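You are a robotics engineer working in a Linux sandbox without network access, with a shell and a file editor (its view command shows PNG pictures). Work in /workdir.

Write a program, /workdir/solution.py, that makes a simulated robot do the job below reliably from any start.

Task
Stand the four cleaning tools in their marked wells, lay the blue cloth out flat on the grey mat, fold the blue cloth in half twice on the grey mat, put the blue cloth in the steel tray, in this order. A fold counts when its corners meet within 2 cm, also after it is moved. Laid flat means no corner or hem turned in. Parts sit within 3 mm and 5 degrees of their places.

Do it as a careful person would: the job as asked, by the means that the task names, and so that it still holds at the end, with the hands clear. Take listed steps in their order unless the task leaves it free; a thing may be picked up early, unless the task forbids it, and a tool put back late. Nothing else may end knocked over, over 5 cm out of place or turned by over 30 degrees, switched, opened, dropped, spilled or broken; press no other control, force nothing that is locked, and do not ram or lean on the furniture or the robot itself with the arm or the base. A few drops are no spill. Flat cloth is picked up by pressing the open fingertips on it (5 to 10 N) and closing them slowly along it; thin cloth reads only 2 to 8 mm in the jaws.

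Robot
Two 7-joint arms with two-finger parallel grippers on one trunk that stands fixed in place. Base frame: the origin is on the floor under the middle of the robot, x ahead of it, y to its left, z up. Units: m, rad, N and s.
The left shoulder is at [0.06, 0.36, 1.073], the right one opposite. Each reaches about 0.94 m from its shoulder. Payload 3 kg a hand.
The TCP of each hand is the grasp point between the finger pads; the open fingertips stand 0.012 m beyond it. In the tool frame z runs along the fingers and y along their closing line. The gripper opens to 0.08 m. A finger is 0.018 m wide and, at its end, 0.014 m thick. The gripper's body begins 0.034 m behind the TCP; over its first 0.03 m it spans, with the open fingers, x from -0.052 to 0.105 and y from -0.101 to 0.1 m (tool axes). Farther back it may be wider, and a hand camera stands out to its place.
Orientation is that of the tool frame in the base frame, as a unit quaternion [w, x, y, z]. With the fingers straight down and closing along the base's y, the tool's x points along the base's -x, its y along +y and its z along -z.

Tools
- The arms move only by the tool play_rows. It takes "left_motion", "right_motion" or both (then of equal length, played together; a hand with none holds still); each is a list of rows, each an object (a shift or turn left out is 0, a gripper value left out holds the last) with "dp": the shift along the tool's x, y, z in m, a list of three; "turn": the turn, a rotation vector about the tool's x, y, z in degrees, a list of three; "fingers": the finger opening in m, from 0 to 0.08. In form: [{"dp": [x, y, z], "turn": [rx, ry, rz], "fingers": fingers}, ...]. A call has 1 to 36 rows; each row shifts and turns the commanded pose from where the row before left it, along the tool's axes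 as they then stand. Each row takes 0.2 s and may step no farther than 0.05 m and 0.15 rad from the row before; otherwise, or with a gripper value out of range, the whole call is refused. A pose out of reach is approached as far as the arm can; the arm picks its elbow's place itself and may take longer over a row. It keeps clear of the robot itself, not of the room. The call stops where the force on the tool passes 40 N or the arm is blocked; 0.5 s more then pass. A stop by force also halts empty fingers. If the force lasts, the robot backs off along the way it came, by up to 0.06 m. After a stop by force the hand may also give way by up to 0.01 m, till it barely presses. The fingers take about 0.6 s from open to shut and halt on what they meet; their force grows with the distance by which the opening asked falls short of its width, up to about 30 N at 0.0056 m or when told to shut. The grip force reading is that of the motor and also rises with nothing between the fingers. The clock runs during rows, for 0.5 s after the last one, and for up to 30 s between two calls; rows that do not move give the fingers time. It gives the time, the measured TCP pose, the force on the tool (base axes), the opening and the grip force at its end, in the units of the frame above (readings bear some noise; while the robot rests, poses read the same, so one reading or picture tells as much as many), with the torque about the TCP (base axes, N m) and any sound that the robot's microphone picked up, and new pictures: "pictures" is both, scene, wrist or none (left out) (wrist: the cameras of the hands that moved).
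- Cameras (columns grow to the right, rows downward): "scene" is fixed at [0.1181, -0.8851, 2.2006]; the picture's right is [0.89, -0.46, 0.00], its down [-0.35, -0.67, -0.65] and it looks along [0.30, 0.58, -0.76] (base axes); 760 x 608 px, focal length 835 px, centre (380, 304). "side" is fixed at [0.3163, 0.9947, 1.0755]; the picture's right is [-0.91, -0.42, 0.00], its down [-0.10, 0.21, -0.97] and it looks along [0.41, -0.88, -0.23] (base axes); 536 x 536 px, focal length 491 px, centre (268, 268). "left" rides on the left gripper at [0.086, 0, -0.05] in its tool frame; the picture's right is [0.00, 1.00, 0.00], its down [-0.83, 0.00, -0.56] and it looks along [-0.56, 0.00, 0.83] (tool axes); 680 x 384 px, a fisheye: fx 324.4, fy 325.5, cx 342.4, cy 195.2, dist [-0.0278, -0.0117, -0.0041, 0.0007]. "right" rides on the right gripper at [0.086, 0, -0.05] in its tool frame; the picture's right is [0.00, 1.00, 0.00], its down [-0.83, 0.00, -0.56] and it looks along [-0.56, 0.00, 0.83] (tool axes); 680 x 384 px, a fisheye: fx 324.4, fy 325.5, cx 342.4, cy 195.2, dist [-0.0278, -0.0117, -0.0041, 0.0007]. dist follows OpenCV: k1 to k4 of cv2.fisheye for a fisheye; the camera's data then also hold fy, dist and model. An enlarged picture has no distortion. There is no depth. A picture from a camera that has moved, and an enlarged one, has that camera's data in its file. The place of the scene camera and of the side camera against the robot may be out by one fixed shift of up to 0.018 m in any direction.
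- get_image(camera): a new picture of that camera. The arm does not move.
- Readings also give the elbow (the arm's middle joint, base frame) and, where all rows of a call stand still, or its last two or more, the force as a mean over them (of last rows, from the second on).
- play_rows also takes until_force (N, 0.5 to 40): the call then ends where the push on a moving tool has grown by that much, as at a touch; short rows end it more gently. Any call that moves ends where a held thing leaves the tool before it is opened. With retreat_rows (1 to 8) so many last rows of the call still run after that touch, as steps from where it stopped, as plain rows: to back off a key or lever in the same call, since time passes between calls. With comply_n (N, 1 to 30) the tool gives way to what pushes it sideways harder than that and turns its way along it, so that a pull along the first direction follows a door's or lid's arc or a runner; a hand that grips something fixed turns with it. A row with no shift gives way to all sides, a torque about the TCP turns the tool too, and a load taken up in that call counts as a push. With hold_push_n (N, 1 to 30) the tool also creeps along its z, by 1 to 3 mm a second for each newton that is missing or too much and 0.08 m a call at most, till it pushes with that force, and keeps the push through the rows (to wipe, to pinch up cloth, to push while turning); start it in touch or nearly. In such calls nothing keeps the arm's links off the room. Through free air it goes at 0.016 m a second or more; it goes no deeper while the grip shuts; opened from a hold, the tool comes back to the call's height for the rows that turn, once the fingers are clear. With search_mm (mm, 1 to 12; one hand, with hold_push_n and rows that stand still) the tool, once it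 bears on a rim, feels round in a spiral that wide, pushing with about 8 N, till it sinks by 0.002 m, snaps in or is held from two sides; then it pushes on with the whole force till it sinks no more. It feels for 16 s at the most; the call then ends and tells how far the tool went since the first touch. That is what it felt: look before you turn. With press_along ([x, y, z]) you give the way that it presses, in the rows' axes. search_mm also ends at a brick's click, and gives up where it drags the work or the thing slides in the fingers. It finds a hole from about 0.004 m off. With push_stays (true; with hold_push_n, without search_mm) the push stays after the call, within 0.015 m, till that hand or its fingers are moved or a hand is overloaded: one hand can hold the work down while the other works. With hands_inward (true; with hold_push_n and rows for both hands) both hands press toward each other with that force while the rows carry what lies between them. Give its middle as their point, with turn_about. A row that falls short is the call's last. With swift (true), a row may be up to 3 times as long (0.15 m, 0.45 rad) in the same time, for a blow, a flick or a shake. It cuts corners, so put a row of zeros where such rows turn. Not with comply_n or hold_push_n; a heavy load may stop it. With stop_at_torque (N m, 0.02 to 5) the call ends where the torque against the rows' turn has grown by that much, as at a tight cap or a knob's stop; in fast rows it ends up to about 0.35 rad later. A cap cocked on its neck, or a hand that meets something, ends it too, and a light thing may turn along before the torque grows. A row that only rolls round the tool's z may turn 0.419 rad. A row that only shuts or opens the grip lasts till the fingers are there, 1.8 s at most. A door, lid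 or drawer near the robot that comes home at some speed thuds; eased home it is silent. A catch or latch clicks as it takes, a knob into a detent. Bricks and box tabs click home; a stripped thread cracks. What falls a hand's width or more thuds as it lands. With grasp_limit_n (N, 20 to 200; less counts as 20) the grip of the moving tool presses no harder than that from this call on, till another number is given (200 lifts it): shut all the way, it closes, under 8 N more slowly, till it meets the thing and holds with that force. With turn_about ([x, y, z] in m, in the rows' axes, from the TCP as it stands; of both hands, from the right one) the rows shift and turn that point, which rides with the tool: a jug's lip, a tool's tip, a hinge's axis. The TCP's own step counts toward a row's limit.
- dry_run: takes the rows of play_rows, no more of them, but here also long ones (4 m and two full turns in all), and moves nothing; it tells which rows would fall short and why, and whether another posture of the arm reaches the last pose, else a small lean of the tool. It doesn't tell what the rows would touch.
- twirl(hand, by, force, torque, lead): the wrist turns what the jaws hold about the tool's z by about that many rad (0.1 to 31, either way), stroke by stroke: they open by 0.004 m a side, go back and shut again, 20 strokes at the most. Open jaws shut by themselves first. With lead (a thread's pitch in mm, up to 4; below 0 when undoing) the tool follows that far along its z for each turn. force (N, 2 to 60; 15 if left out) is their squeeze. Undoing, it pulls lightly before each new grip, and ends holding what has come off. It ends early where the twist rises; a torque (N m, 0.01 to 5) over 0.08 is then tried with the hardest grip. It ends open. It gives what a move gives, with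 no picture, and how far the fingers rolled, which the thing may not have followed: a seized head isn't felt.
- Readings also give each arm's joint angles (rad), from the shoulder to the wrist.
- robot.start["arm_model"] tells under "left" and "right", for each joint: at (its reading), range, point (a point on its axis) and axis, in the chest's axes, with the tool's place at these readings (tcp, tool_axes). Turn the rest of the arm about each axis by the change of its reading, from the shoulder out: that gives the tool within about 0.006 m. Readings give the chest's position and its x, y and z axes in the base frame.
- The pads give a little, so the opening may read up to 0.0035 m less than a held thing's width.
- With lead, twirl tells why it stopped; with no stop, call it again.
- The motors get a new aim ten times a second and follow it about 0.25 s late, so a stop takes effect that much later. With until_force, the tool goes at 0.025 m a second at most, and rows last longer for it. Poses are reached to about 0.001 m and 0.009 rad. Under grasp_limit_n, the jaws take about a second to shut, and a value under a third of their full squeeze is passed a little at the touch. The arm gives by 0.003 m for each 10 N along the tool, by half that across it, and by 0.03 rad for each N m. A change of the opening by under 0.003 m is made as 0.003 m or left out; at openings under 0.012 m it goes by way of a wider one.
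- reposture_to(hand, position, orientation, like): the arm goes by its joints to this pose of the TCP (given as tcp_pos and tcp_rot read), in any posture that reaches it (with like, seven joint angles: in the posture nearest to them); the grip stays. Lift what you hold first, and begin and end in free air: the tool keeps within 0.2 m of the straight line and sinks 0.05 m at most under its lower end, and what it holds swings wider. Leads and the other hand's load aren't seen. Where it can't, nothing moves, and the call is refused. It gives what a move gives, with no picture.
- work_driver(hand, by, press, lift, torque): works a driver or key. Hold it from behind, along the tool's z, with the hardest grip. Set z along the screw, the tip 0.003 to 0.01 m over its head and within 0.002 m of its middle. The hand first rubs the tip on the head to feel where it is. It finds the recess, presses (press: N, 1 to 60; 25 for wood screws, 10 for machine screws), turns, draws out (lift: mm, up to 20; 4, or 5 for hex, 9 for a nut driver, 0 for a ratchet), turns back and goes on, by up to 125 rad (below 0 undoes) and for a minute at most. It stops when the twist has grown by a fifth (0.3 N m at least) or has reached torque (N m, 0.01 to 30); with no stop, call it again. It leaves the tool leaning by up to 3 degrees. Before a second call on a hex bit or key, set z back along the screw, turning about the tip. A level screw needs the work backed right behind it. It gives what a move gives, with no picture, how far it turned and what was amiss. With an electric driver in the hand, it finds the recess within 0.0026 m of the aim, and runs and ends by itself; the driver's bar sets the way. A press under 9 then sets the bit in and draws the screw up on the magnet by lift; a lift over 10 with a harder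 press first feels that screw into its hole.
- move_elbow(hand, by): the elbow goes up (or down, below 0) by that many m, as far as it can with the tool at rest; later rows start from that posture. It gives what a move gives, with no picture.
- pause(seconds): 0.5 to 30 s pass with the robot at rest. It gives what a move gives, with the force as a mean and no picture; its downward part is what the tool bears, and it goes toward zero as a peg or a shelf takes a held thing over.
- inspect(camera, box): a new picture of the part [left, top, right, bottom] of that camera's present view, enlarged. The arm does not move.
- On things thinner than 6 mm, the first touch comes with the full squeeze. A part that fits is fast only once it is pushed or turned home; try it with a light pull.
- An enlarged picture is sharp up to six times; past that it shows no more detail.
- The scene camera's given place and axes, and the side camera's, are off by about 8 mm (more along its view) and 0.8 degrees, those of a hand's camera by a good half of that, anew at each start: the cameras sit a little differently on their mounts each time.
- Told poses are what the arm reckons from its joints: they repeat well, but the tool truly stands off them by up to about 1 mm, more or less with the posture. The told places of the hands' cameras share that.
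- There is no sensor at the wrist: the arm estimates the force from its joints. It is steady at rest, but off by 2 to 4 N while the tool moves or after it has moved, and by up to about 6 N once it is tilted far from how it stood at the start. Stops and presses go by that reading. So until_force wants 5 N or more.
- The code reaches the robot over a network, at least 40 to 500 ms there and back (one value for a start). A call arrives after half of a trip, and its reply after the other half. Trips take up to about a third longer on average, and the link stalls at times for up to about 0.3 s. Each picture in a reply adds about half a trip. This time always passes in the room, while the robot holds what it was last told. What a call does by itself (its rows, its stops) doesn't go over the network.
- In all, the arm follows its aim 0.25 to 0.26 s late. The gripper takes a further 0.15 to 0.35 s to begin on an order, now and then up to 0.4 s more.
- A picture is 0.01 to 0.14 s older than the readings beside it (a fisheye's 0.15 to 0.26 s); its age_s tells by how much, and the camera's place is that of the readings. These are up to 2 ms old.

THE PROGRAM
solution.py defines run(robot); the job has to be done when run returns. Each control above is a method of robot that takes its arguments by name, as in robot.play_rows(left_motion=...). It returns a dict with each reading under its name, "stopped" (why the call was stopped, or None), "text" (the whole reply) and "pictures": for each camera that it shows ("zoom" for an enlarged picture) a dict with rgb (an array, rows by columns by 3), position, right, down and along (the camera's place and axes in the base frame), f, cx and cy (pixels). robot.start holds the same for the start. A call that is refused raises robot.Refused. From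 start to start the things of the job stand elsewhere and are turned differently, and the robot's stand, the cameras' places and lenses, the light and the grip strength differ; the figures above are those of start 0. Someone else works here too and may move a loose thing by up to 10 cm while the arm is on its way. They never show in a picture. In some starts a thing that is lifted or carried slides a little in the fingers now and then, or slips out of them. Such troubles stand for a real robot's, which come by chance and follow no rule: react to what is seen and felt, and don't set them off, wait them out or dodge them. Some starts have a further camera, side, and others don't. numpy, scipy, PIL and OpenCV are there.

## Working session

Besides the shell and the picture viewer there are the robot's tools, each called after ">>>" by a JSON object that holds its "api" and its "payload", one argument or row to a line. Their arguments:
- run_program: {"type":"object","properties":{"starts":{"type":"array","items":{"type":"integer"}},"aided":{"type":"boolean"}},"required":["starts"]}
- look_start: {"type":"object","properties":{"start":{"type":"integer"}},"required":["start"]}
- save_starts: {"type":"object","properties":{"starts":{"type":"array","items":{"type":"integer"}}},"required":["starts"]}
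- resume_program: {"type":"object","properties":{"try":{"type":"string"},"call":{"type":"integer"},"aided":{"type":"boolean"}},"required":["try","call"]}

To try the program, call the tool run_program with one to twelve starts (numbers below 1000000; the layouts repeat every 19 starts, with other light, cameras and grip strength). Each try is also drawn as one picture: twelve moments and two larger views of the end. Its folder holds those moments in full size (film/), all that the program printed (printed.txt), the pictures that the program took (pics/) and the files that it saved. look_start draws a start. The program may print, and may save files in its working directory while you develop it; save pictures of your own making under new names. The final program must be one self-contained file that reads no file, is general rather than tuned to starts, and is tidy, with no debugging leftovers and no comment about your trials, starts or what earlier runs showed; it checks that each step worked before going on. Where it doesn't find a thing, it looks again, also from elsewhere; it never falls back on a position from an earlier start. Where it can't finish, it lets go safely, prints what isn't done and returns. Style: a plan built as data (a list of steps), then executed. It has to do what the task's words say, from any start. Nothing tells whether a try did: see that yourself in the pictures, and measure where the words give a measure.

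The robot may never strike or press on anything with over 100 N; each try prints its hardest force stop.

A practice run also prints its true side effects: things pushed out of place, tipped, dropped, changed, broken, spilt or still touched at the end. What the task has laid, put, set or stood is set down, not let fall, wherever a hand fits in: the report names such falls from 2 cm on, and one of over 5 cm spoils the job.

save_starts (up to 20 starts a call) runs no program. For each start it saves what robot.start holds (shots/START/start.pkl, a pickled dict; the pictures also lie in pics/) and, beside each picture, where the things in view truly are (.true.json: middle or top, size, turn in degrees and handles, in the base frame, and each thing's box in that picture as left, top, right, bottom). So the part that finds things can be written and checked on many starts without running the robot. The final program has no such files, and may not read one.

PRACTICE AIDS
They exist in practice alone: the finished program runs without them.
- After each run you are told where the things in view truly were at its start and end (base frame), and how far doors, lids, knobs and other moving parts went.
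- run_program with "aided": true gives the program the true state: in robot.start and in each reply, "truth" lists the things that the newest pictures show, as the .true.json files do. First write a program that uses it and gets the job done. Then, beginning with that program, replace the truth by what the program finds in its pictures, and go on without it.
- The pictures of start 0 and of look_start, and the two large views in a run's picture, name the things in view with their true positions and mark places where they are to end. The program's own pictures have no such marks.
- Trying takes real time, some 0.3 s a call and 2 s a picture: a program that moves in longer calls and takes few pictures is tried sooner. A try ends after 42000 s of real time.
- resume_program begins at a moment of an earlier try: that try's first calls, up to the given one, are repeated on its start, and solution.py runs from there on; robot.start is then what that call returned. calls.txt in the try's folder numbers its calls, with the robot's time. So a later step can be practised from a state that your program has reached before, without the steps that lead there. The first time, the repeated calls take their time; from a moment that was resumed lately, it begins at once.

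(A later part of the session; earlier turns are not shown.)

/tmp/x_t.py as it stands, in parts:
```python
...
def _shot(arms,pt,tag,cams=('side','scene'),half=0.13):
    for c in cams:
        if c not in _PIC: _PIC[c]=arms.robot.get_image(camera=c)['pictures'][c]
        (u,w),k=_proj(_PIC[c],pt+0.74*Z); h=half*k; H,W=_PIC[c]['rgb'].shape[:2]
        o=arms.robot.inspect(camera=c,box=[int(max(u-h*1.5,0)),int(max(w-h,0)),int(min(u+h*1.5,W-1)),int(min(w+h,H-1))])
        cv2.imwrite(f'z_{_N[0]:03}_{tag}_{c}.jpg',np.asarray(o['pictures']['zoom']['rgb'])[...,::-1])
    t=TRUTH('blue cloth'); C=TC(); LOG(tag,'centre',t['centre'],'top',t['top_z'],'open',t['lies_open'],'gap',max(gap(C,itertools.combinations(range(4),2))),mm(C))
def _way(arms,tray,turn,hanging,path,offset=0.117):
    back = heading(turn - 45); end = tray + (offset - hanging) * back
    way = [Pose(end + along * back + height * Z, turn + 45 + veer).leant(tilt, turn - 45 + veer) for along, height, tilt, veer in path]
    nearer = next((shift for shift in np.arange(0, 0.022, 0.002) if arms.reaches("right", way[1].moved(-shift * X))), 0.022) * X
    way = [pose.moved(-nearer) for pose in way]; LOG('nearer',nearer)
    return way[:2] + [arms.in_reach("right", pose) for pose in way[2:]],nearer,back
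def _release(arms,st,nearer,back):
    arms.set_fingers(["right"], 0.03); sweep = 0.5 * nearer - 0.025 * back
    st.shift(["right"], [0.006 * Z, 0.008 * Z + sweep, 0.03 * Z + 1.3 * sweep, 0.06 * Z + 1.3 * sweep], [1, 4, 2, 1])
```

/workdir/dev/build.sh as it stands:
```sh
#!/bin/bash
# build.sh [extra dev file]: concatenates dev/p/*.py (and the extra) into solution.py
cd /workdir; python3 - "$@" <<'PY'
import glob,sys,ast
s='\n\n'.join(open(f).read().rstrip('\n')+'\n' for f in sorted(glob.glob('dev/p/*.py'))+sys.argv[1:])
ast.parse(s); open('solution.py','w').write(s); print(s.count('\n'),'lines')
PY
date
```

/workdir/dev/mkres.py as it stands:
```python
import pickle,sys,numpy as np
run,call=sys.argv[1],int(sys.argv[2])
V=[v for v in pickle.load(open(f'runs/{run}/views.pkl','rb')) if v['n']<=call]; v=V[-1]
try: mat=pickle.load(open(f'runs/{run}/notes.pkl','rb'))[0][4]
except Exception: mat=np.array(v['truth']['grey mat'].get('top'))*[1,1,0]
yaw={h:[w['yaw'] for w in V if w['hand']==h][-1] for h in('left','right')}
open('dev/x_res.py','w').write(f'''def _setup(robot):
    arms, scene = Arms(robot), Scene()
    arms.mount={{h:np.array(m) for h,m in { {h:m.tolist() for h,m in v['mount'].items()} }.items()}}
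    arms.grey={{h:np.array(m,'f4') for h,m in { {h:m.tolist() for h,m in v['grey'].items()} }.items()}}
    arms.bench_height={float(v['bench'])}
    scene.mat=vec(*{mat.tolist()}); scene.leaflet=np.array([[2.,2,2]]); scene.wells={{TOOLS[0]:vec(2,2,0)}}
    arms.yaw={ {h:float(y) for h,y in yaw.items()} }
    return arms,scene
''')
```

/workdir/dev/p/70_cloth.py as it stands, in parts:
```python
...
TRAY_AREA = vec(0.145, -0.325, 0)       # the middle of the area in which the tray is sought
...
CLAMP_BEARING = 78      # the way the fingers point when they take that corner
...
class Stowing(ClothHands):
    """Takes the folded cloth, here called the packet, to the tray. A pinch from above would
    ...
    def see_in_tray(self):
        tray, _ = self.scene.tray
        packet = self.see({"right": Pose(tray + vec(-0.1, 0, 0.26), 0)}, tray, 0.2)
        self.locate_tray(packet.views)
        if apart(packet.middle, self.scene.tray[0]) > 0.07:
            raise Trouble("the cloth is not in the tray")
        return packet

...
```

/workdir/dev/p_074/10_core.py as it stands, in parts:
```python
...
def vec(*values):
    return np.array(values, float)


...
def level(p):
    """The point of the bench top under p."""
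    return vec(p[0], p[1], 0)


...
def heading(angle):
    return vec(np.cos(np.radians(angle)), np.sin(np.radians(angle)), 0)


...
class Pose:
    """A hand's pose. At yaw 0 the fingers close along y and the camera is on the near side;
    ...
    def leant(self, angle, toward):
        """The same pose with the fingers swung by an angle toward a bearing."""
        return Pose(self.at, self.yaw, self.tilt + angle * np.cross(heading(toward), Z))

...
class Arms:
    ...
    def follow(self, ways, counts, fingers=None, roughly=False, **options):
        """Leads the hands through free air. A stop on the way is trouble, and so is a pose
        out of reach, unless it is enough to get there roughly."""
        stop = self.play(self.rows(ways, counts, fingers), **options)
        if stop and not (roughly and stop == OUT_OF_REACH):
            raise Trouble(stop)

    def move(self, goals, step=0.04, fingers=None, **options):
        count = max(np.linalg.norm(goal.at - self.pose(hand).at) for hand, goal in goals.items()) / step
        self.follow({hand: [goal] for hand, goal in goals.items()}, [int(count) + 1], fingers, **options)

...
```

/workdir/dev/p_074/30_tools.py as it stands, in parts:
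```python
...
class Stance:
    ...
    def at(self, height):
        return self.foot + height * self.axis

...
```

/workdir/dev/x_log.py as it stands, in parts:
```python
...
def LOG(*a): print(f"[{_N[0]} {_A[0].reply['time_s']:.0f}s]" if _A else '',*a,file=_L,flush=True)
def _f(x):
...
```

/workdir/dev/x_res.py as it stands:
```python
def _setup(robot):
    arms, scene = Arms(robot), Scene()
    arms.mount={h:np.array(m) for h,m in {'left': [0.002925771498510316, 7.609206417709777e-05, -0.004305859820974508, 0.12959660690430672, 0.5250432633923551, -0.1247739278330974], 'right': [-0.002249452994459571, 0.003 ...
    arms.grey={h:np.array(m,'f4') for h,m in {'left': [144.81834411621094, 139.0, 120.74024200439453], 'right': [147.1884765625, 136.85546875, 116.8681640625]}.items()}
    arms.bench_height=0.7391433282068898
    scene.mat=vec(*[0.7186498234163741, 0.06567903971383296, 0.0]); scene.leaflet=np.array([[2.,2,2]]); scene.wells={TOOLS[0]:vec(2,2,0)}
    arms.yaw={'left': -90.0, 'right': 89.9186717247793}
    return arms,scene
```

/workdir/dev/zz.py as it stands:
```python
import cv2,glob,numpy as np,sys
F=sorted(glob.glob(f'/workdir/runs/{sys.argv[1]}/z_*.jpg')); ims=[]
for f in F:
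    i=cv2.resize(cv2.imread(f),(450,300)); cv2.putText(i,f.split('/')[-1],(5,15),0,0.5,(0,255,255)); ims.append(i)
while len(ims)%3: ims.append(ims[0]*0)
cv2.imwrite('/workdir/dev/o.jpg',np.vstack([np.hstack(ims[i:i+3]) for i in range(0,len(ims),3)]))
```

View /workdir/dev/o.jpg

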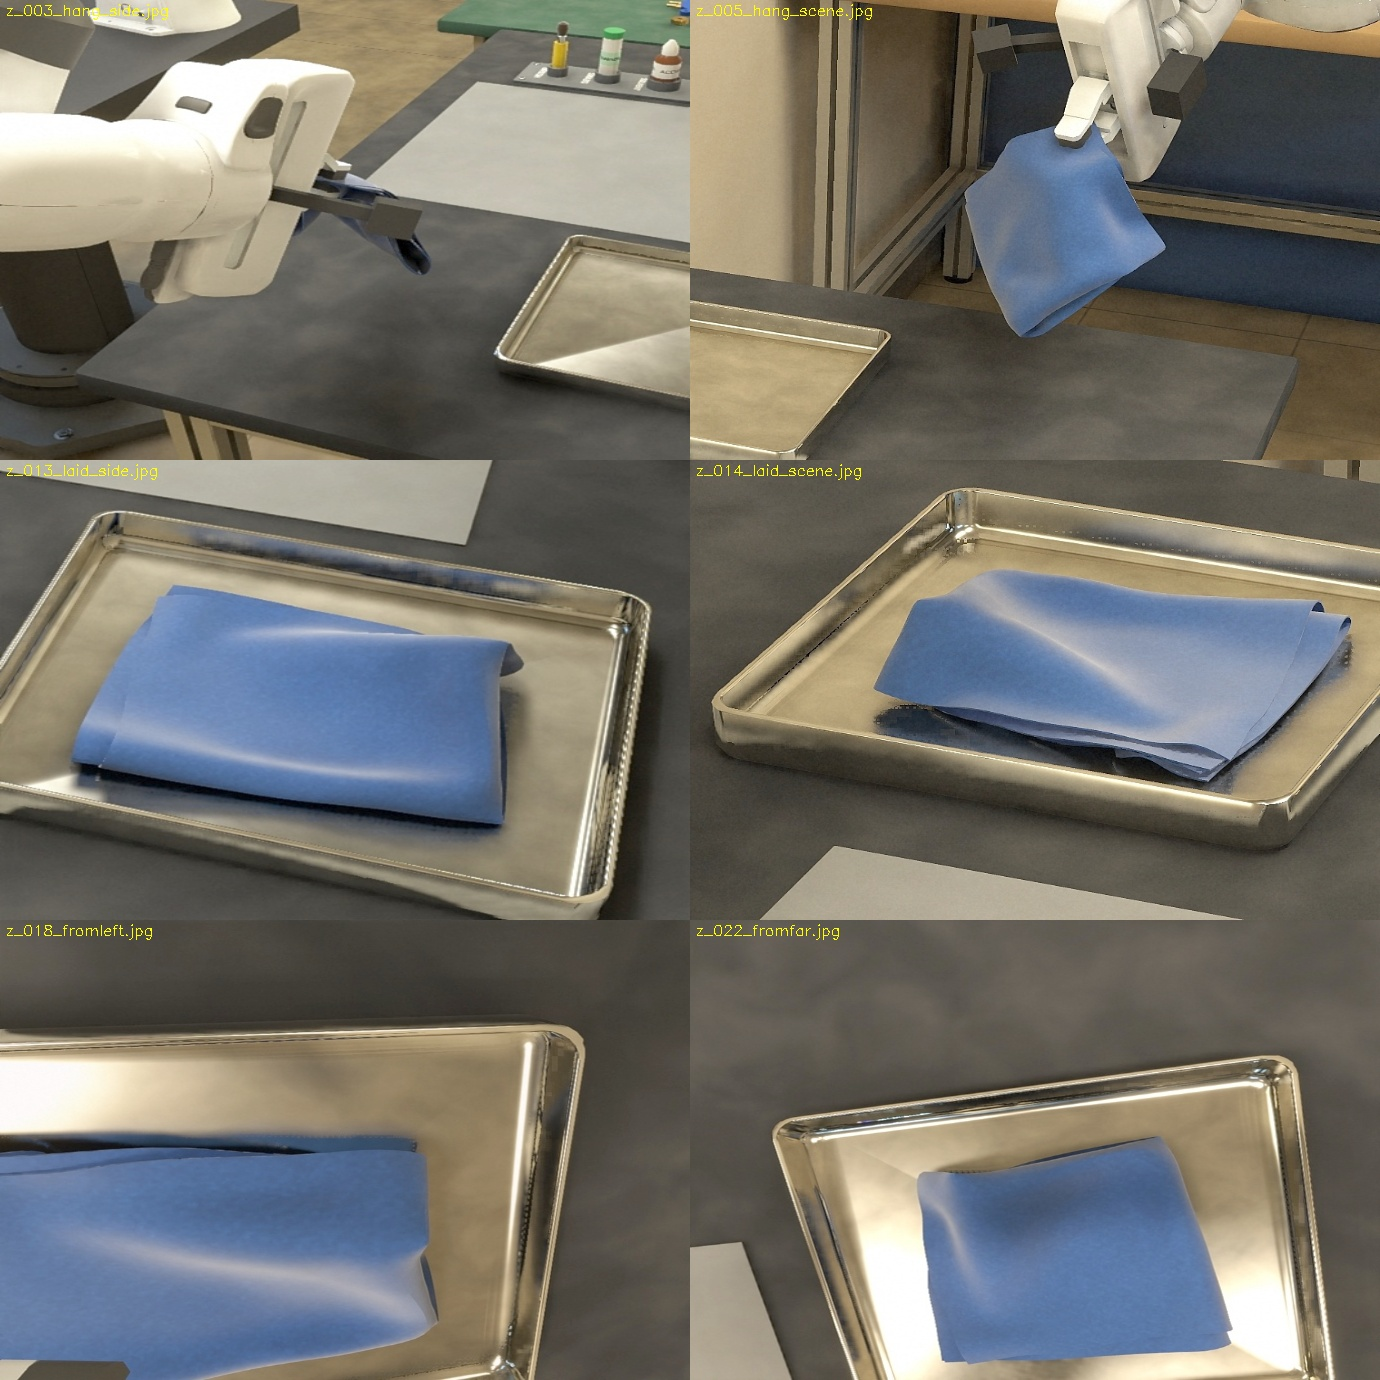

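```bash
cd /workdir && cat > /tmp/x_w.py <<'E'
def _run(robot):
    arms,scene=_setup(robot); st=Stowing(arms,scene); arms.yaw['right']=168.
    arms.move({'left':Pose(vec(0.3,0.5,0.4),0)})
    tray,turn,hanging=scene.mat+TRAY_AREA+vec(0.002,-0.002,0),0,0.1753; scene.tray=tray,turn
    path = ((0.11, 0.22, 35, 5), (0.125, 0.17, 35, 5), (0.1, 0.135, 32, 3), (0.06, 0.08, 26, 0), (0.025, 0.042, 20, 0), (0, 0.028, 14, 0))
    way,nearer,back=_way(arms,tray,turn,hanging,path)
    for k,(p,n) in enumerate(zip(way,[10, 4, 3, 5, 3, 3])):
        arms.follow({'right':[p]},[n],persist=True)
        if k in (1,2,3,5): _shot(arms,tray+(0.09 if k<3 else 0.03)*Z,f'w{k}')
    _release(arms,st,nearer,back); st.see_in_tray(); _shot(arms,tray+0.02*Z,'end',half=0.09)
E
dev/build.sh dev/x_log.py dev/x_cloth.py dev/x_res.py /tmp/x_base.py /tmp/x_t.py /tmp/x_w.py
```

```text
1857 lines
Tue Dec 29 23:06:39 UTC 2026
```

>>> {"api": "resume_program", "payload": {
  "try": "075_start78",
  "call": 187,
  "aided": true
}}

```text
start 78: the program ran to its end; ended at 389 s after 24 calls; force stops 0; side effects: none; picture: runs/081_start78/film.png
truly, at the start (base frame, m): dust blower middle [0.591, 0.404, 0.797], turned 59.0 degrees; dropper bottle middle [0.826, 0.402, 0.785], turned -64.0 degrees; swab tube middle [0.75, 0.365, 0.789], turned -91.0 degrees; lens brush middle [0.688, 0.413, 0.791], turned -91.0 degrees; blue cloth middle [0.591, -0.299, 0.746], its own corners [[0.503, -0.394, 0.741], [0.647, -0.462, 0.741], [0.598, -0.218, 0.75], [0.55, -0.134, 0.741]], 50% lying open; grey mat top [0.718, 0.065, 0.742], turned -90.0 degrees; steel tray top [0.863, -0.26, 0.744], turned -90.0 degrees; steel tray middle [0.863, -0.26, 0.752], turned -90.0 degrees
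truly, at the end (base frame, m): dust blower middle [0.825, 0.295, 0.803], turned 58.0 degrees; dropper bottle middle [0.752, 0.295, 0.791], turned -33.0 degrees; swab tube middle [0.684, 0.295, 0.795], turned -76.0 degrees; lens brush middle [0.622, 0.296, 0.798], turned -45.0 degrees; blue cloth middle [0.861, -0.257, 0.752], its own corners [[0.799, -0.191, 0.75], [0.802, -0.193, 0.753], [0.8, -0.195, 0.754], [0.797, -0.207, 0.75]], 23% lying open; grey mat top [0.718, 0.065, 0.742], turned -90.0 degrees; steel tray top [0.863, -0.26, 0.744], turned -90.0 degrees; steel tray middle [0.863, -0.26, 0.752], turned -90.0 degrees
END gap 16.1
```

```bash
cd /workdir && R=$(ls runs | tail -1); grep -v "NOTE\|find_" runs/$R/log.txt | cut -c1-220; python3 dev/zz.py $R
```

```text
[1 367s] nearer [0. 0. 0.]
[7 373s] w1 centre [0.925, -0.318, 0.841] top 0.924 open 0.12 gap 8.5 [[903.0, -303.0, 182.0], [905.0, -302.0, 182.0], [904.0, -301.0, 184.0], [901.0, -309.0, 184.0]]
[10 375s] w2 centre [0.907, -0.302, 0.807] top 0.891 open 0.12 gap 7.6 [[888.0, -284.0, 149.0], [889.0, -284.0, 149.0], [888.0, -283.0, 151.0], [885.0, -290.0, 151.0]]
[13 377s] w3 centre [0.889, -0.285, 0.766] top 0.836 open 0.17 gap 8.7 [[860.0, -256.0, 94.0], [862.0, -255.0, 94.0], [861.0, -255.0, 96.0], [857.0, -262.0, 95.0]]
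[17 379s] w5 centre [0.862, -0.258, 0.755] top 0.789 open 0.2 gap 9.0 [[821.0, -217.0, 46.0], [822.0, -216.0, 46.0], [822.0, -216.0, 48.0], [818.0, -224.0, 47.0]]
[24 387s] end centre [0.861, -0.257, 0.752] top 0.787 open 0.23 gap 16.1 [[799.0, -191.0, 10.0], [802.0, -193.0, 13.0], [800.0, -195.0, 14.0], [797.0, -207.0, 10.0]]
[24 387s] PRINT END gap 16.1
```

View /workdir/dev/o.jpg

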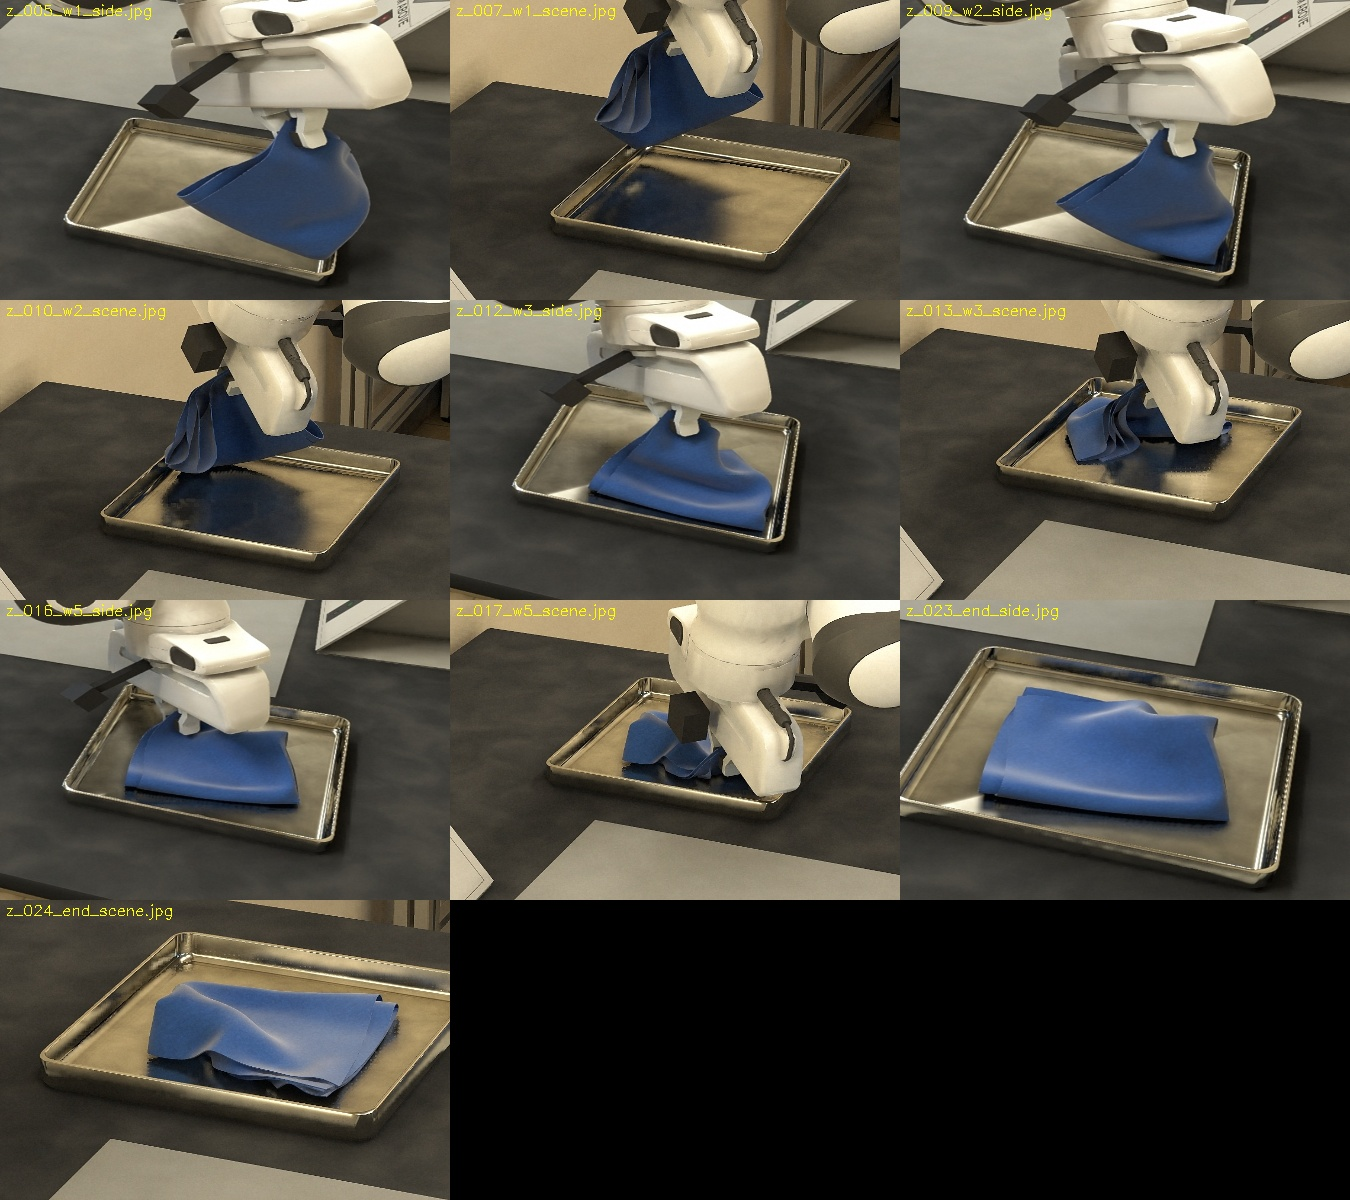

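```bash
cd /workdir && sed -n 182,189p runs/075_start78/calls.txt; sed -n 183,190p runs/075_start78/joints.txt | cut -c1-200; python3 dev/mkres.py 075_start78 186 && cat > /tmp/x_w.py <<'E'
def _run(robot):
    arms,scene=_setup(robot); st=Stowing(arms,scene); arms.yaw['right']=168.
    arms.move({'left':Pose(vec(0.3,0.5,0.4),0)})
    tray,turn,hanging=scene.mat+TRAY_AREA+vec(0.002,-0.002,0),0,0.1753; scene.tray=tray,turn
    here=level(arms.pose('right').at); inward=heading(CLAMP_BEARING)
    def pose(along,height,tilt): return Pose(here+along*inward+height*Z,CLAMP_BEARING+90).leant(tilt,CLAMP_BEARING)
    for k,(p,n) in enumerate(zip([pose(0.008,0.032,60),pose(0.035,0.075,40),pose(0.085,0.13,22),pose(0.15,0.19,10),pose(0.15,0.23,10)],[3,4,4,4,2])):
        arms.follow({'right':[p]},[n],persist=True)
        if k in (2,4): _shot(arms,level(p.at)+0.6*p.at[2]*Z,f'up{k}',half=0.15)
    path = ((0.11, 0.22, 25, 5), (0.135, 0.175, 30, 5), (0.11, 0.14, 30, 3), (0.06, 0.08, 26, 0), (0.025, 0.042, 20, 0), (0, 0.028, 14, 0))
    way,nearer,back=_way(arms,tray,turn,hanging,path)
    for k,(p,n) in enumerate(zip(way,[14, 4, 3, 5, 3, 3])):
        arms.follow({'right':[p]},[n],persist=True)
        if k in (1,3): _shot(arms,tray+(0.09 if k<3 else 0.03)*Z,f'w{k}')
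    _release(arms,st,nearer,back); st.see_in_tray(); _shot(arms,tray+0.02*Z,'end',half=0.09)
E
dev/build.sh dev/x_log.py dev/x_cloth.py dev/x_res.py /tmp/x_base.py /tmp/x_t.py /tmp/x_w.py
```

```text
182 351.7 s play_rows
183 352.5 s play_rows
184 356.3 s reposture_to
185 359.1 s play_rows
186 360.7 s play_rows
187 364.7 s play_rows
188 372.5 s play_rows
189 373.3 s play_rows
183 play_rows [0.11, -0.2, -0.12, 2.44, -0.03, 0.91, -0.77] [-0.61, 0.14, 0.53, 2.14, -0.32, 0.9, -1.44]
184 reposture_to [0.11, -0.2, -0.12, 2.44, -0.03, 0.91, -0.77] [-1.68, 1.27, 1.27, 1.81, -0.02, 1.22, -3.4]
185 play_rows [0.11, -0.2, -0.12, 2.44, -0.03, 0.91, -0.77] [-1.47, 1.53, 1.04, 1.77, -0.15, 0.96, -3.55]
186 play_rows [0.11, -0.2, -0.12, 2.44, -0.03, 0.91, -0.77] [-1.47, 1.54, 1.05, 1.77, -0.14, 0.97, -3.55]
187 play_rows [0.11, -0.2, -0.12, 2.44, -0.03, 0.91, -0.77] [-1.47, 1.13, 1.36, 2.13, -0.08, 0.72, -3.15]
188 play_rows [0.11, -0.2, -0.12, 2.44, -0.03, 0.91, -0.77] [0.7, 1.27, -0.76, 1.17, 0.63, 0.8, -0.78]
189 play_rows [0.11, -0.2, -0.12, 2.44, -0.03, 0.91, -0.77] [0.68, 1.26, -0.73, 1.17, 0.64, 0.83, -0.79]
190 play_rows [0.11, -0.2, -0.12, 2.44, -0.03, 0.91, -0.77] [0.68, 1.26, -0.73, 1.17, 0.64, 0.83, -0.79]
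1862 lines
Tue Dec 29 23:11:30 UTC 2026
```

>>> {"api": "resume_program", "payload": {
  "try": "075_start78",
  "call": 186,
  "aided": true
}}

```text
start 78: the program ran to its end; ended at 397 s after 29 calls; force stops 0; side effects: none; picture: runs/082_start78/film.png
truly, at the start (base frame, m): dust blower middle [0.591, 0.404, 0.797], turned 59.0 degrees; dropper bottle middle [0.826, 0.402, 0.785], turned -64.0 degrees; swab tube middle [0.75, 0.365, 0.789], turned -91.0 degrees; lens brush middle [0.688, 0.413, 0.791], turned -91.0 degrees; blue cloth middle [0.591, -0.299, 0.746], its own corners [[0.503, -0.394, 0.741], [0.647, -0.462, 0.741], [0.598, -0.218, 0.75], [0.55, -0.134, 0.741]], 50% lying open; grey mat top [0.718, 0.065, 0.742], turned -90.0 degrees; steel tray top [0.863, -0.26, 0.744], turned -90.0 degrees; steel tray middle [0.863, -0.26, 0.752], turned -90.0 degrees
truly, at the end (base frame, m): dust blower middle [0.825, 0.295, 0.803], turned 58.0 degrees; dropper bottle middle [0.752, 0.295, 0.791], turned -33.0 degrees; swab tube middle [0.684, 0.295, 0.795], turned -76.0 degrees; lens brush middle [0.622, 0.296, 0.798], turned -45.0 degrees; blue cloth middle [0.863, -0.259, 0.753], its own corners [[0.799, -0.193, 0.747], [0.803, -0.195, 0.748], [0.802, -0.196, 0.75], [0.798, -0.208, 0.749]], 22% lying open; grey mat top [0.718, 0.065, 0.742], turned -90.0 degrees; steel tray top [0.863, -0.26, 0.744], turned -90.0 degrees; steel tray middle [0.863, -0.26, 0.752], turned -90.0 degrees
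END gap 15.2
```

```bash
cd /workdir && R=$(ls runs | tail -1); grep -v "NOTE\|find_" runs/$R/log.txt | cut -c1-220; python3 dev/zz.py $R
```

```text
[8 368s] up2 centre [0.642, -0.386, 0.802] top 0.887 open 0.14 gap 6.4 [[637.0, -408.0, 146.0], [635.0, -407.0, 145.0], [635.0, -407.0, 147.0], [641.0, -406.0, 147.0]]
[12 371s] up4 centre [0.652, -0.334, 0.899] top 0.988 open 0.11 gap 6.2 [[651.0, -341.0, 247.0], [649.0, -340.0, 246.0], [649.0, -340.0, 248.0], [655.0, -339.0, 247.0]]
[12 371s] nearer [0. 0. 0.]
[16 377s] w1 centre [0.93, -0.325, 0.845] top 0.93 open 0.12 gap 8.9 [[912.0, -310.0, 189.0], [913.0, -310.0, 188.0], [913.0, -309.0, 190.0], [909.0, -317.0, 190.0]]
[20 380s] w3 centre [0.892, -0.287, 0.768] top 0.837 open 0.17 gap 9.0 [[860.0, -256.0, 95.0], [862.0, -256.0, 95.0], [862.0, -255.0, 97.0], [858.0, -263.0, 96.0]]
[29 395s] end centre [0.863, -0.259, 0.753] top 0.787 open 0.22 gap 15.2 [[799.0, -193.0, 7.0], [803.0, -195.0, 8.0], [802.0, -196.0, 10.0], [798.0, -208.0, 9.0]]
[29 395s] PRINT END gap 15.2
```

View /workdir/dev/o.jpg

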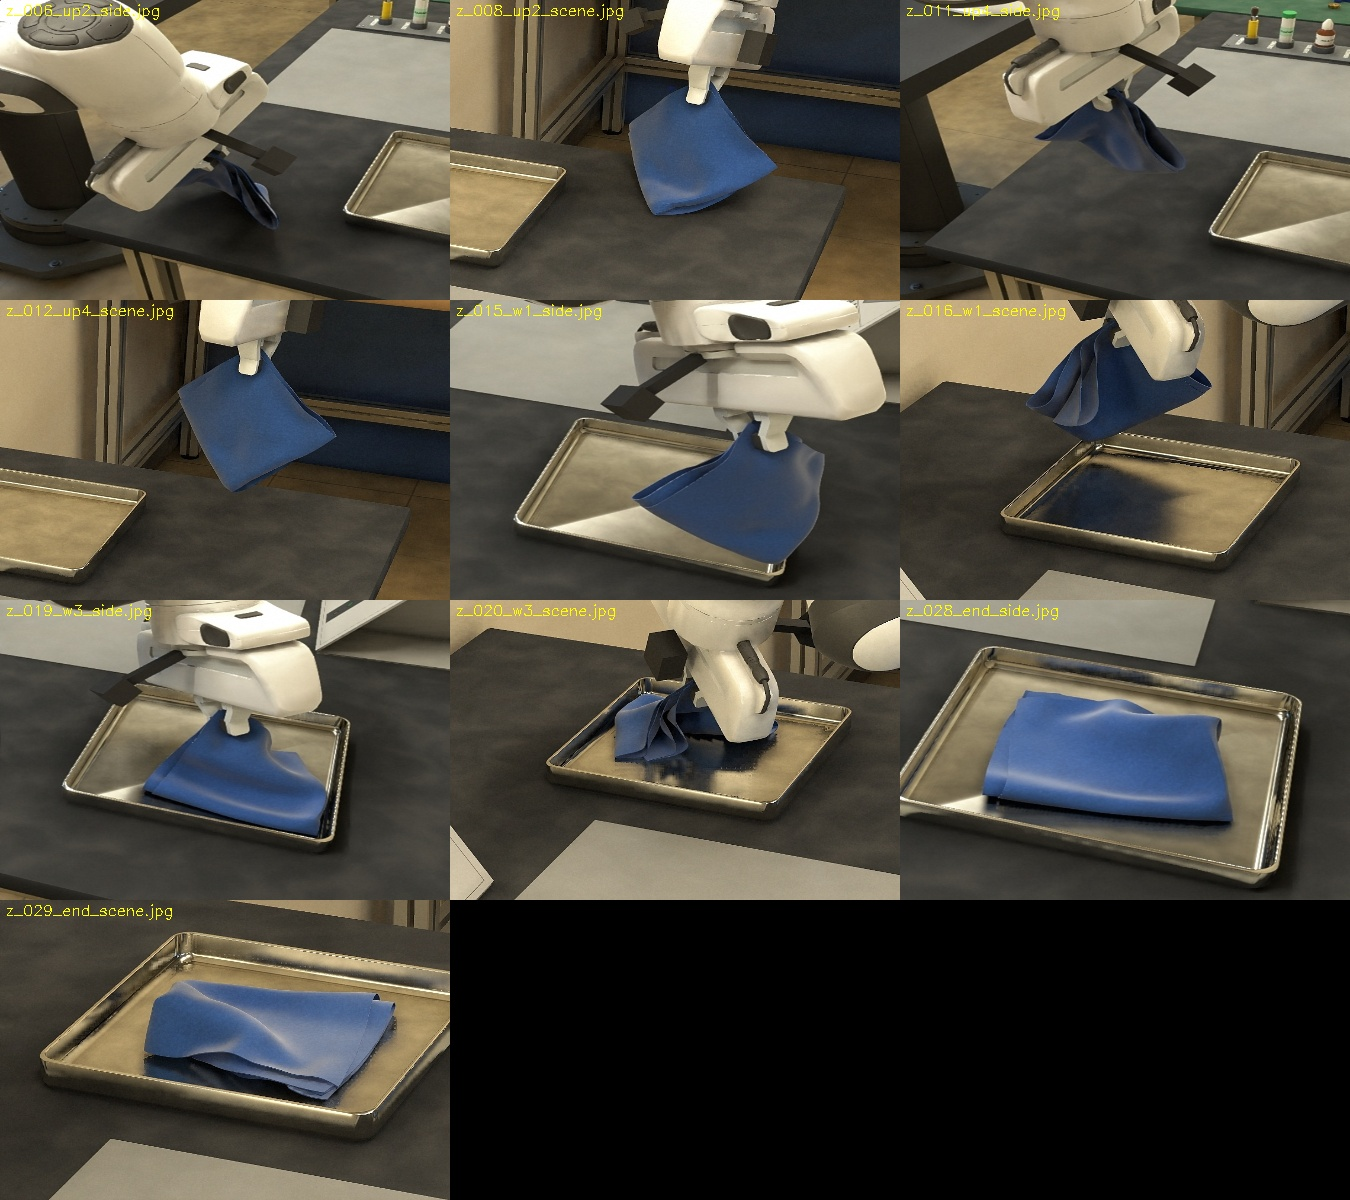

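```bash
cd /workdir && python3 dev/mkres.py 075_start78 187 && cat > /tmp/x_w.py <<'E'
def _run(robot):
    arms,scene=_setup(robot); st=Stowing(arms,scene); arms.yaw['right']=168.
    arms.move({'left':Pose(vec(0.3,0.5,0.4),0)})
    tray,turn,hanging=scene.mat+TRAY_AREA+vec(0.002,-0.002,0),0,0.1753; scene.tray=tray,turn
    path = ((0.09,0.21,60,10),(0.09,0.155,60,5),(0.05,0.125,55,0),(0.022,0.09,44,0),(0.006,0.055,29,0),(0,0.028,14,0))
    way,nearer,back=_way(arms,tray,turn,hanging,path)
    for k,(p,n) in enumerate(zip(way,[14, 4, 4, 4, 4, 4])):
        arms.follow({'right':[p]},[n],persist=True)
        if k in (1,2,3,4): _shot(arms,tray+(0.09 if k<3 else 0.03)*Z,f'w{k}')
    _release(arms,st,nearer,back); st.see_in_tray(); _shot(arms,tray+0.02*Z,'end',half=0.09)
E
dev/build.sh dev/x_log.py dev/x_cloth.py dev/x_res.py /tmp/x_base.py /tmp/x_t.py /tmp/x_w.py
```

```text
1857 lines
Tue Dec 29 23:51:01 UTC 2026
```

>>> {"api": "resume_program", "payload": {
  "try": "075_start78",
  "call": 187,
  "aided": true
}}

```text
start 78: the program ran to its end; ended at 396 s after 24 calls; force stops 0; side effects: none; picture: runs/083_start78/film.png
truly, at the start (base frame, m): dust blower middle [0.591, 0.404, 0.797], turned 59.0 degrees; dropper bottle middle [0.826, 0.402, 0.785], turned -64.0 degrees; swab tube middle [0.75, 0.365, 0.789], turned -91.0 degrees; lens brush middle [0.688, 0.413, 0.791], turned -91.0 degrees; blue cloth middle [0.591, -0.299, 0.746], its own corners [[0.503, -0.394, 0.741], [0.647, -0.462, 0.741], [0.598, -0.218, 0.75], [0.55, -0.134, 0.741]], 50% lying open; grey mat top [0.718, 0.065, 0.742], turned -90.0 degrees; steel tray top [0.863, -0.26, 0.744], turned -90.0 degrees; steel tray middle [0.863, -0.26, 0.752],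 turned -90.0 degrees
truly, at the end (base frame, m): dust blower middle [0.825, 0.295, 0.803], turned 58.0 degrees; dropper bottle middle [0.752, 0.295, 0.791], turned -33.0 degrees; swab tube middle [0.684, 0.295, 0.795], turned -76.0 degrees; lens brush middle [0.622, 0.296, 0.798], turned -45.0 degrees; blue cloth middle [0.862, -0.252, 0.754], its own corners [[0.797, -0.196, 0.757], [0.801, -0.196, 0.755], [0.799, -0.197, 0.758], [0.797, -0.21, 0.759]], 21% lying open; grey mat top [0.718, 0.065, 0.742], turned -90.0 degrees; steel tray top [0.863, -0.26, 0.744], turned -90.0 degrees; steel tray middle [0.863, -0.26, 0.752], turned -90.0 degrees
END gap 15.1
```

```bash
cd /workdir && R=$(ls runs | tail -1); grep -v "NOTE\|find_" runs/$R/log.txt | cut -c1-220; python3 dev/zz.py $R
```

```text
[1 368s] nearer [0. 0. 0.]
[7 375s] w1 centre [0.913, -0.3, 0.836] top 0.906 open 0.12 gap 7.8 [[875.0, -274.0, 163.0], [876.0, -273.0, 163.0], [875.0, -272.0, 165.0], [872.0, -279.0, 166.0]]
[10 377s] w2 centre [0.885, -0.275, 0.804] top 0.877 open 0.14 gap 7.1 [[849.0, -245.0, 134.0], [850.0, -245.0, 134.0], [849.0, -244.0, 136.0], [846.0, -250.0, 137.0]]
[13 379s] w3 centre [0.873, -0.263, 0.775] top 0.843 open 0.18 gap 7.8 [[831.0, -228.0, 100.0], [832.0, -227.0, 100.0], [831.0, -226.0, 102.0], [828.0, -233.0, 103.0]]
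[16 381s] w4 centre [0.867, -0.26, 0.762] top 0.811 open 0.2 gap 8.1 [[821.0, -219.0, 69.0], [823.0, -218.0, 69.0], [822.0, -218.0, 71.0], [819.0, -225.0, 70.0]]
[24 394s] end centre [0.862, -0.252, 0.754] top 0.778 open 0.21 gap 15.1 [[797.0, -196.0, 17.0], [801.0, -196.0, 15.0], [799.0, -197.0, 18.0], [797.0, -210.0, 19.0]]
[24 394s] PRINT END gap 15.1
```

View /workdir/dev/o.jpg

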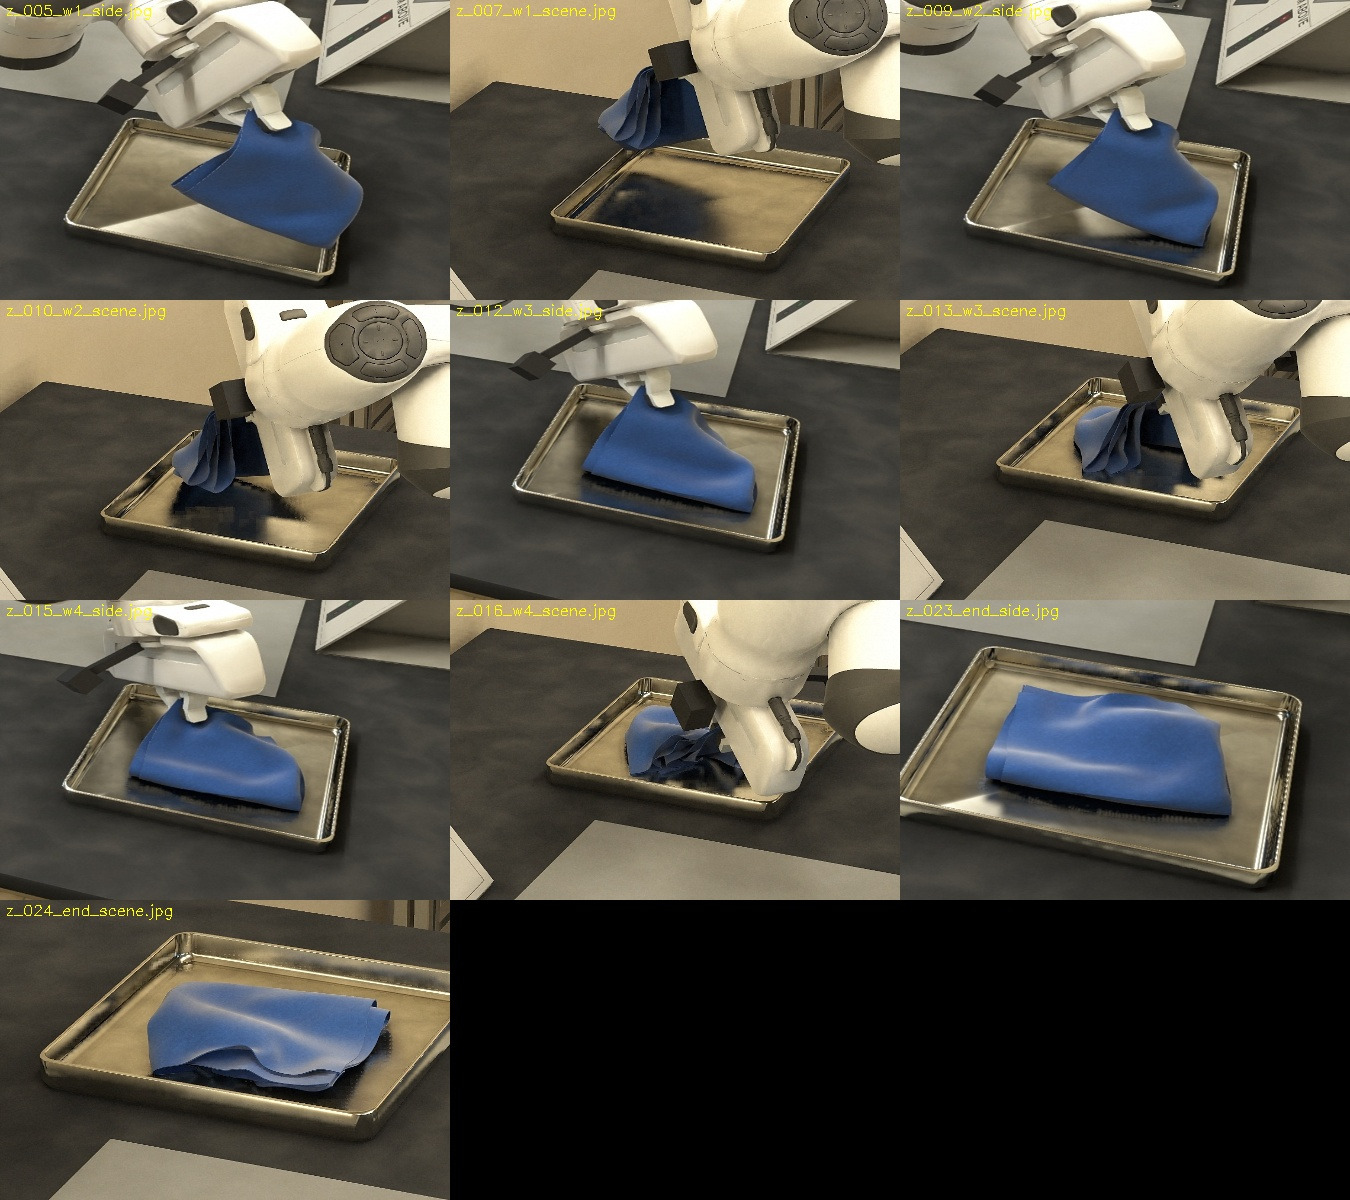

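```bash
cd /workdir && cat > /tmp/x_w.py <<'E'
def _run(robot):
    arms,scene=_setup(robot); st=Stowing(arms,scene); arms.yaw['right']=168.
    arms.move({'left':Pose(vec(0.3,0.5,0.4),0)})
    tray,turn,hanging=scene.mat+TRAY_AREA+vec(0.002,-0.002,0),0,0.1753; scene.tray=tray,turn
    path = ((0.14,0.22,65,22),(0.171,0.179,65,22),(0.155,0.105,54,20),(0.075,0.065,33,8),(0.025,0.042,22,0),(0,0.028,14,0))
    way,nearer,back=_way(arms,tray,turn,hanging,path)
    for k,(p,n) in enumerate(zip(way,[10, 4, 4, 6, 4, 3])):
        arms.follow({'right':[p]},[n],persist=True); LOG(_f(p))
        if k in (2,3,4): _shot(arms,tray+(0.06 if k<3 else 0.03)*Z,f'w{k}')
    _release(arms,st,nearer,back); st.see_in_tray(); _shot(arms,tray+0.02*Z,'end',half=0.09)
E
dev/build.sh dev/x_log.py dev/x_cloth.py dev/x_res.py /tmp/x_base.py /tmp/x_t.py /tmp/x_w.py
```

```text
1857 lines
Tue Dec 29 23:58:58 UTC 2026
```

>>> {"api": "resume_program", "payload": {
  "try": "075_start78",
  "call": 187,
  "aided": true
}}

```text
start 78: the program ran to its end; ended at 391 s after 22 calls; force stops 0; side effects: none; picture: runs/084_start78/film.png
truly, at the start (base frame, m): dust blower middle [0.591, 0.404, 0.797], turned 59.0 degrees; dropper bottle middle [0.826, 0.402, 0.785], turned -64.0 degrees; swab tube middle [0.75, 0.365, 0.789], turned -91.0 degrees; lens brush middle [0.688, 0.413, 0.791], turned -91.0 degrees; blue cloth middle [0.591, -0.299, 0.746], its own corners [[0.503, -0.394, 0.741], [0.647, -0.462, 0.741], [0.598, -0.218, 0.75], [0.55, -0.134, 0.741]], 50% lying open; grey mat top [0.718, 0.065, 0.742], turned -90.0 degrees; steel tray top [0.863, -0.26, 0.744], turned -90.0 degrees; steel tray middle [0.863, -0.26, 0.752], turned -90.0 degrees
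truly, at the end (base frame, m): dust blower middle [0.825, 0.295, 0.803], turned 58.0 degrees; dropper bottle middle [0.752, 0.295, 0.791], turned -33.0 degrees; swab tube middle [0.684, 0.295, 0.795], turned -76.0 degrees; lens brush middle [0.622, 0.296, 0.798], turned -45.0 degrees; blue cloth middle [0.861, -0.257, 0.751], its own corners [[0.798, -0.192, 0.746], [0.802, -0.192, 0.746], [0.8, -0.193, 0.748], [0.797, -0.204, 0.748]], 24% lying open; grey mat top [0.718, 0.065, 0.742], turned -90.0 degrees; steel tray top [0.863, -0.26, 0.744], turned -90.0 degrees; steel tray middle [0.863, -0.26, 0.752], turned -90.0 degrees
END gap 13.2
```

```bash
cd /workdir && R=$(ls runs | tail -1); grep -v "NOTE\|find_" runs/$R/log.txt | cut -c1-220; python3 dev/zz.py $R
```

```text
[1 368s] nearer [0. 0. 0.]
[2 373s] P([ 0.9234 -0.3191  0.22  ] y67 t[-25.4 -59.8])
[3 374s] P([ 0.9453 -0.341   0.179 ] y67 t[-25.4 -59.8])
[4 376s] P([ 0.934  -0.3297  0.105 ] y65 t[-22.8 -48.9])
[8 376s] w2 centre [0.967, -0.345, 0.786] top 0.856 open 0.15 gap 7.0 [[921.0, -324.0, 113.0], [922.0, -323.0, 114.0], [920.0, -323.0, 115.0], [919.0, -329.0, 116.0]]
[9 379s] P([ 0.8775 -0.2731  0.065 ] y53 t[-19.9 -26.4])
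[11 379s] w3 centre [0.92, -0.312, 0.775] top 0.82 open 0.23 gap 7.6 [[868.0, -268.0, 78.0], [869.0, -268.0, 78.0], [869.0, -267.0, 80.0], [866.0, -274.0, 80.0]]
[12 380s] P([ 0.8421 -0.2378  0.042 ] y45 t[-15.6 -15.6])
[14 380s] w4 centre [0.88, -0.276, 0.756] top 0.799 open 0.22 gap 8.1 [[837.0, -232.0, 57.0], [838.0, -232.0, 57.0], [838.0, -231.0, 59.0], [834.0, -238.0, 58.0]]
[15 382s] P([ 0.8244 -0.2201  0.028 ] y45 t[-9.9 -9.9])
[22 389s] end centre [0.861, -0.257, 0.751] top 0.786 open 0.24 gap 13.2 [[798.0, -192.0, 6.0], [802.0, -192.0, 6.0], [800.0, -193.0, 8.0], [797.0, -204.0, 8.0]]
[22 389s] PRINT END gap 13.2
```

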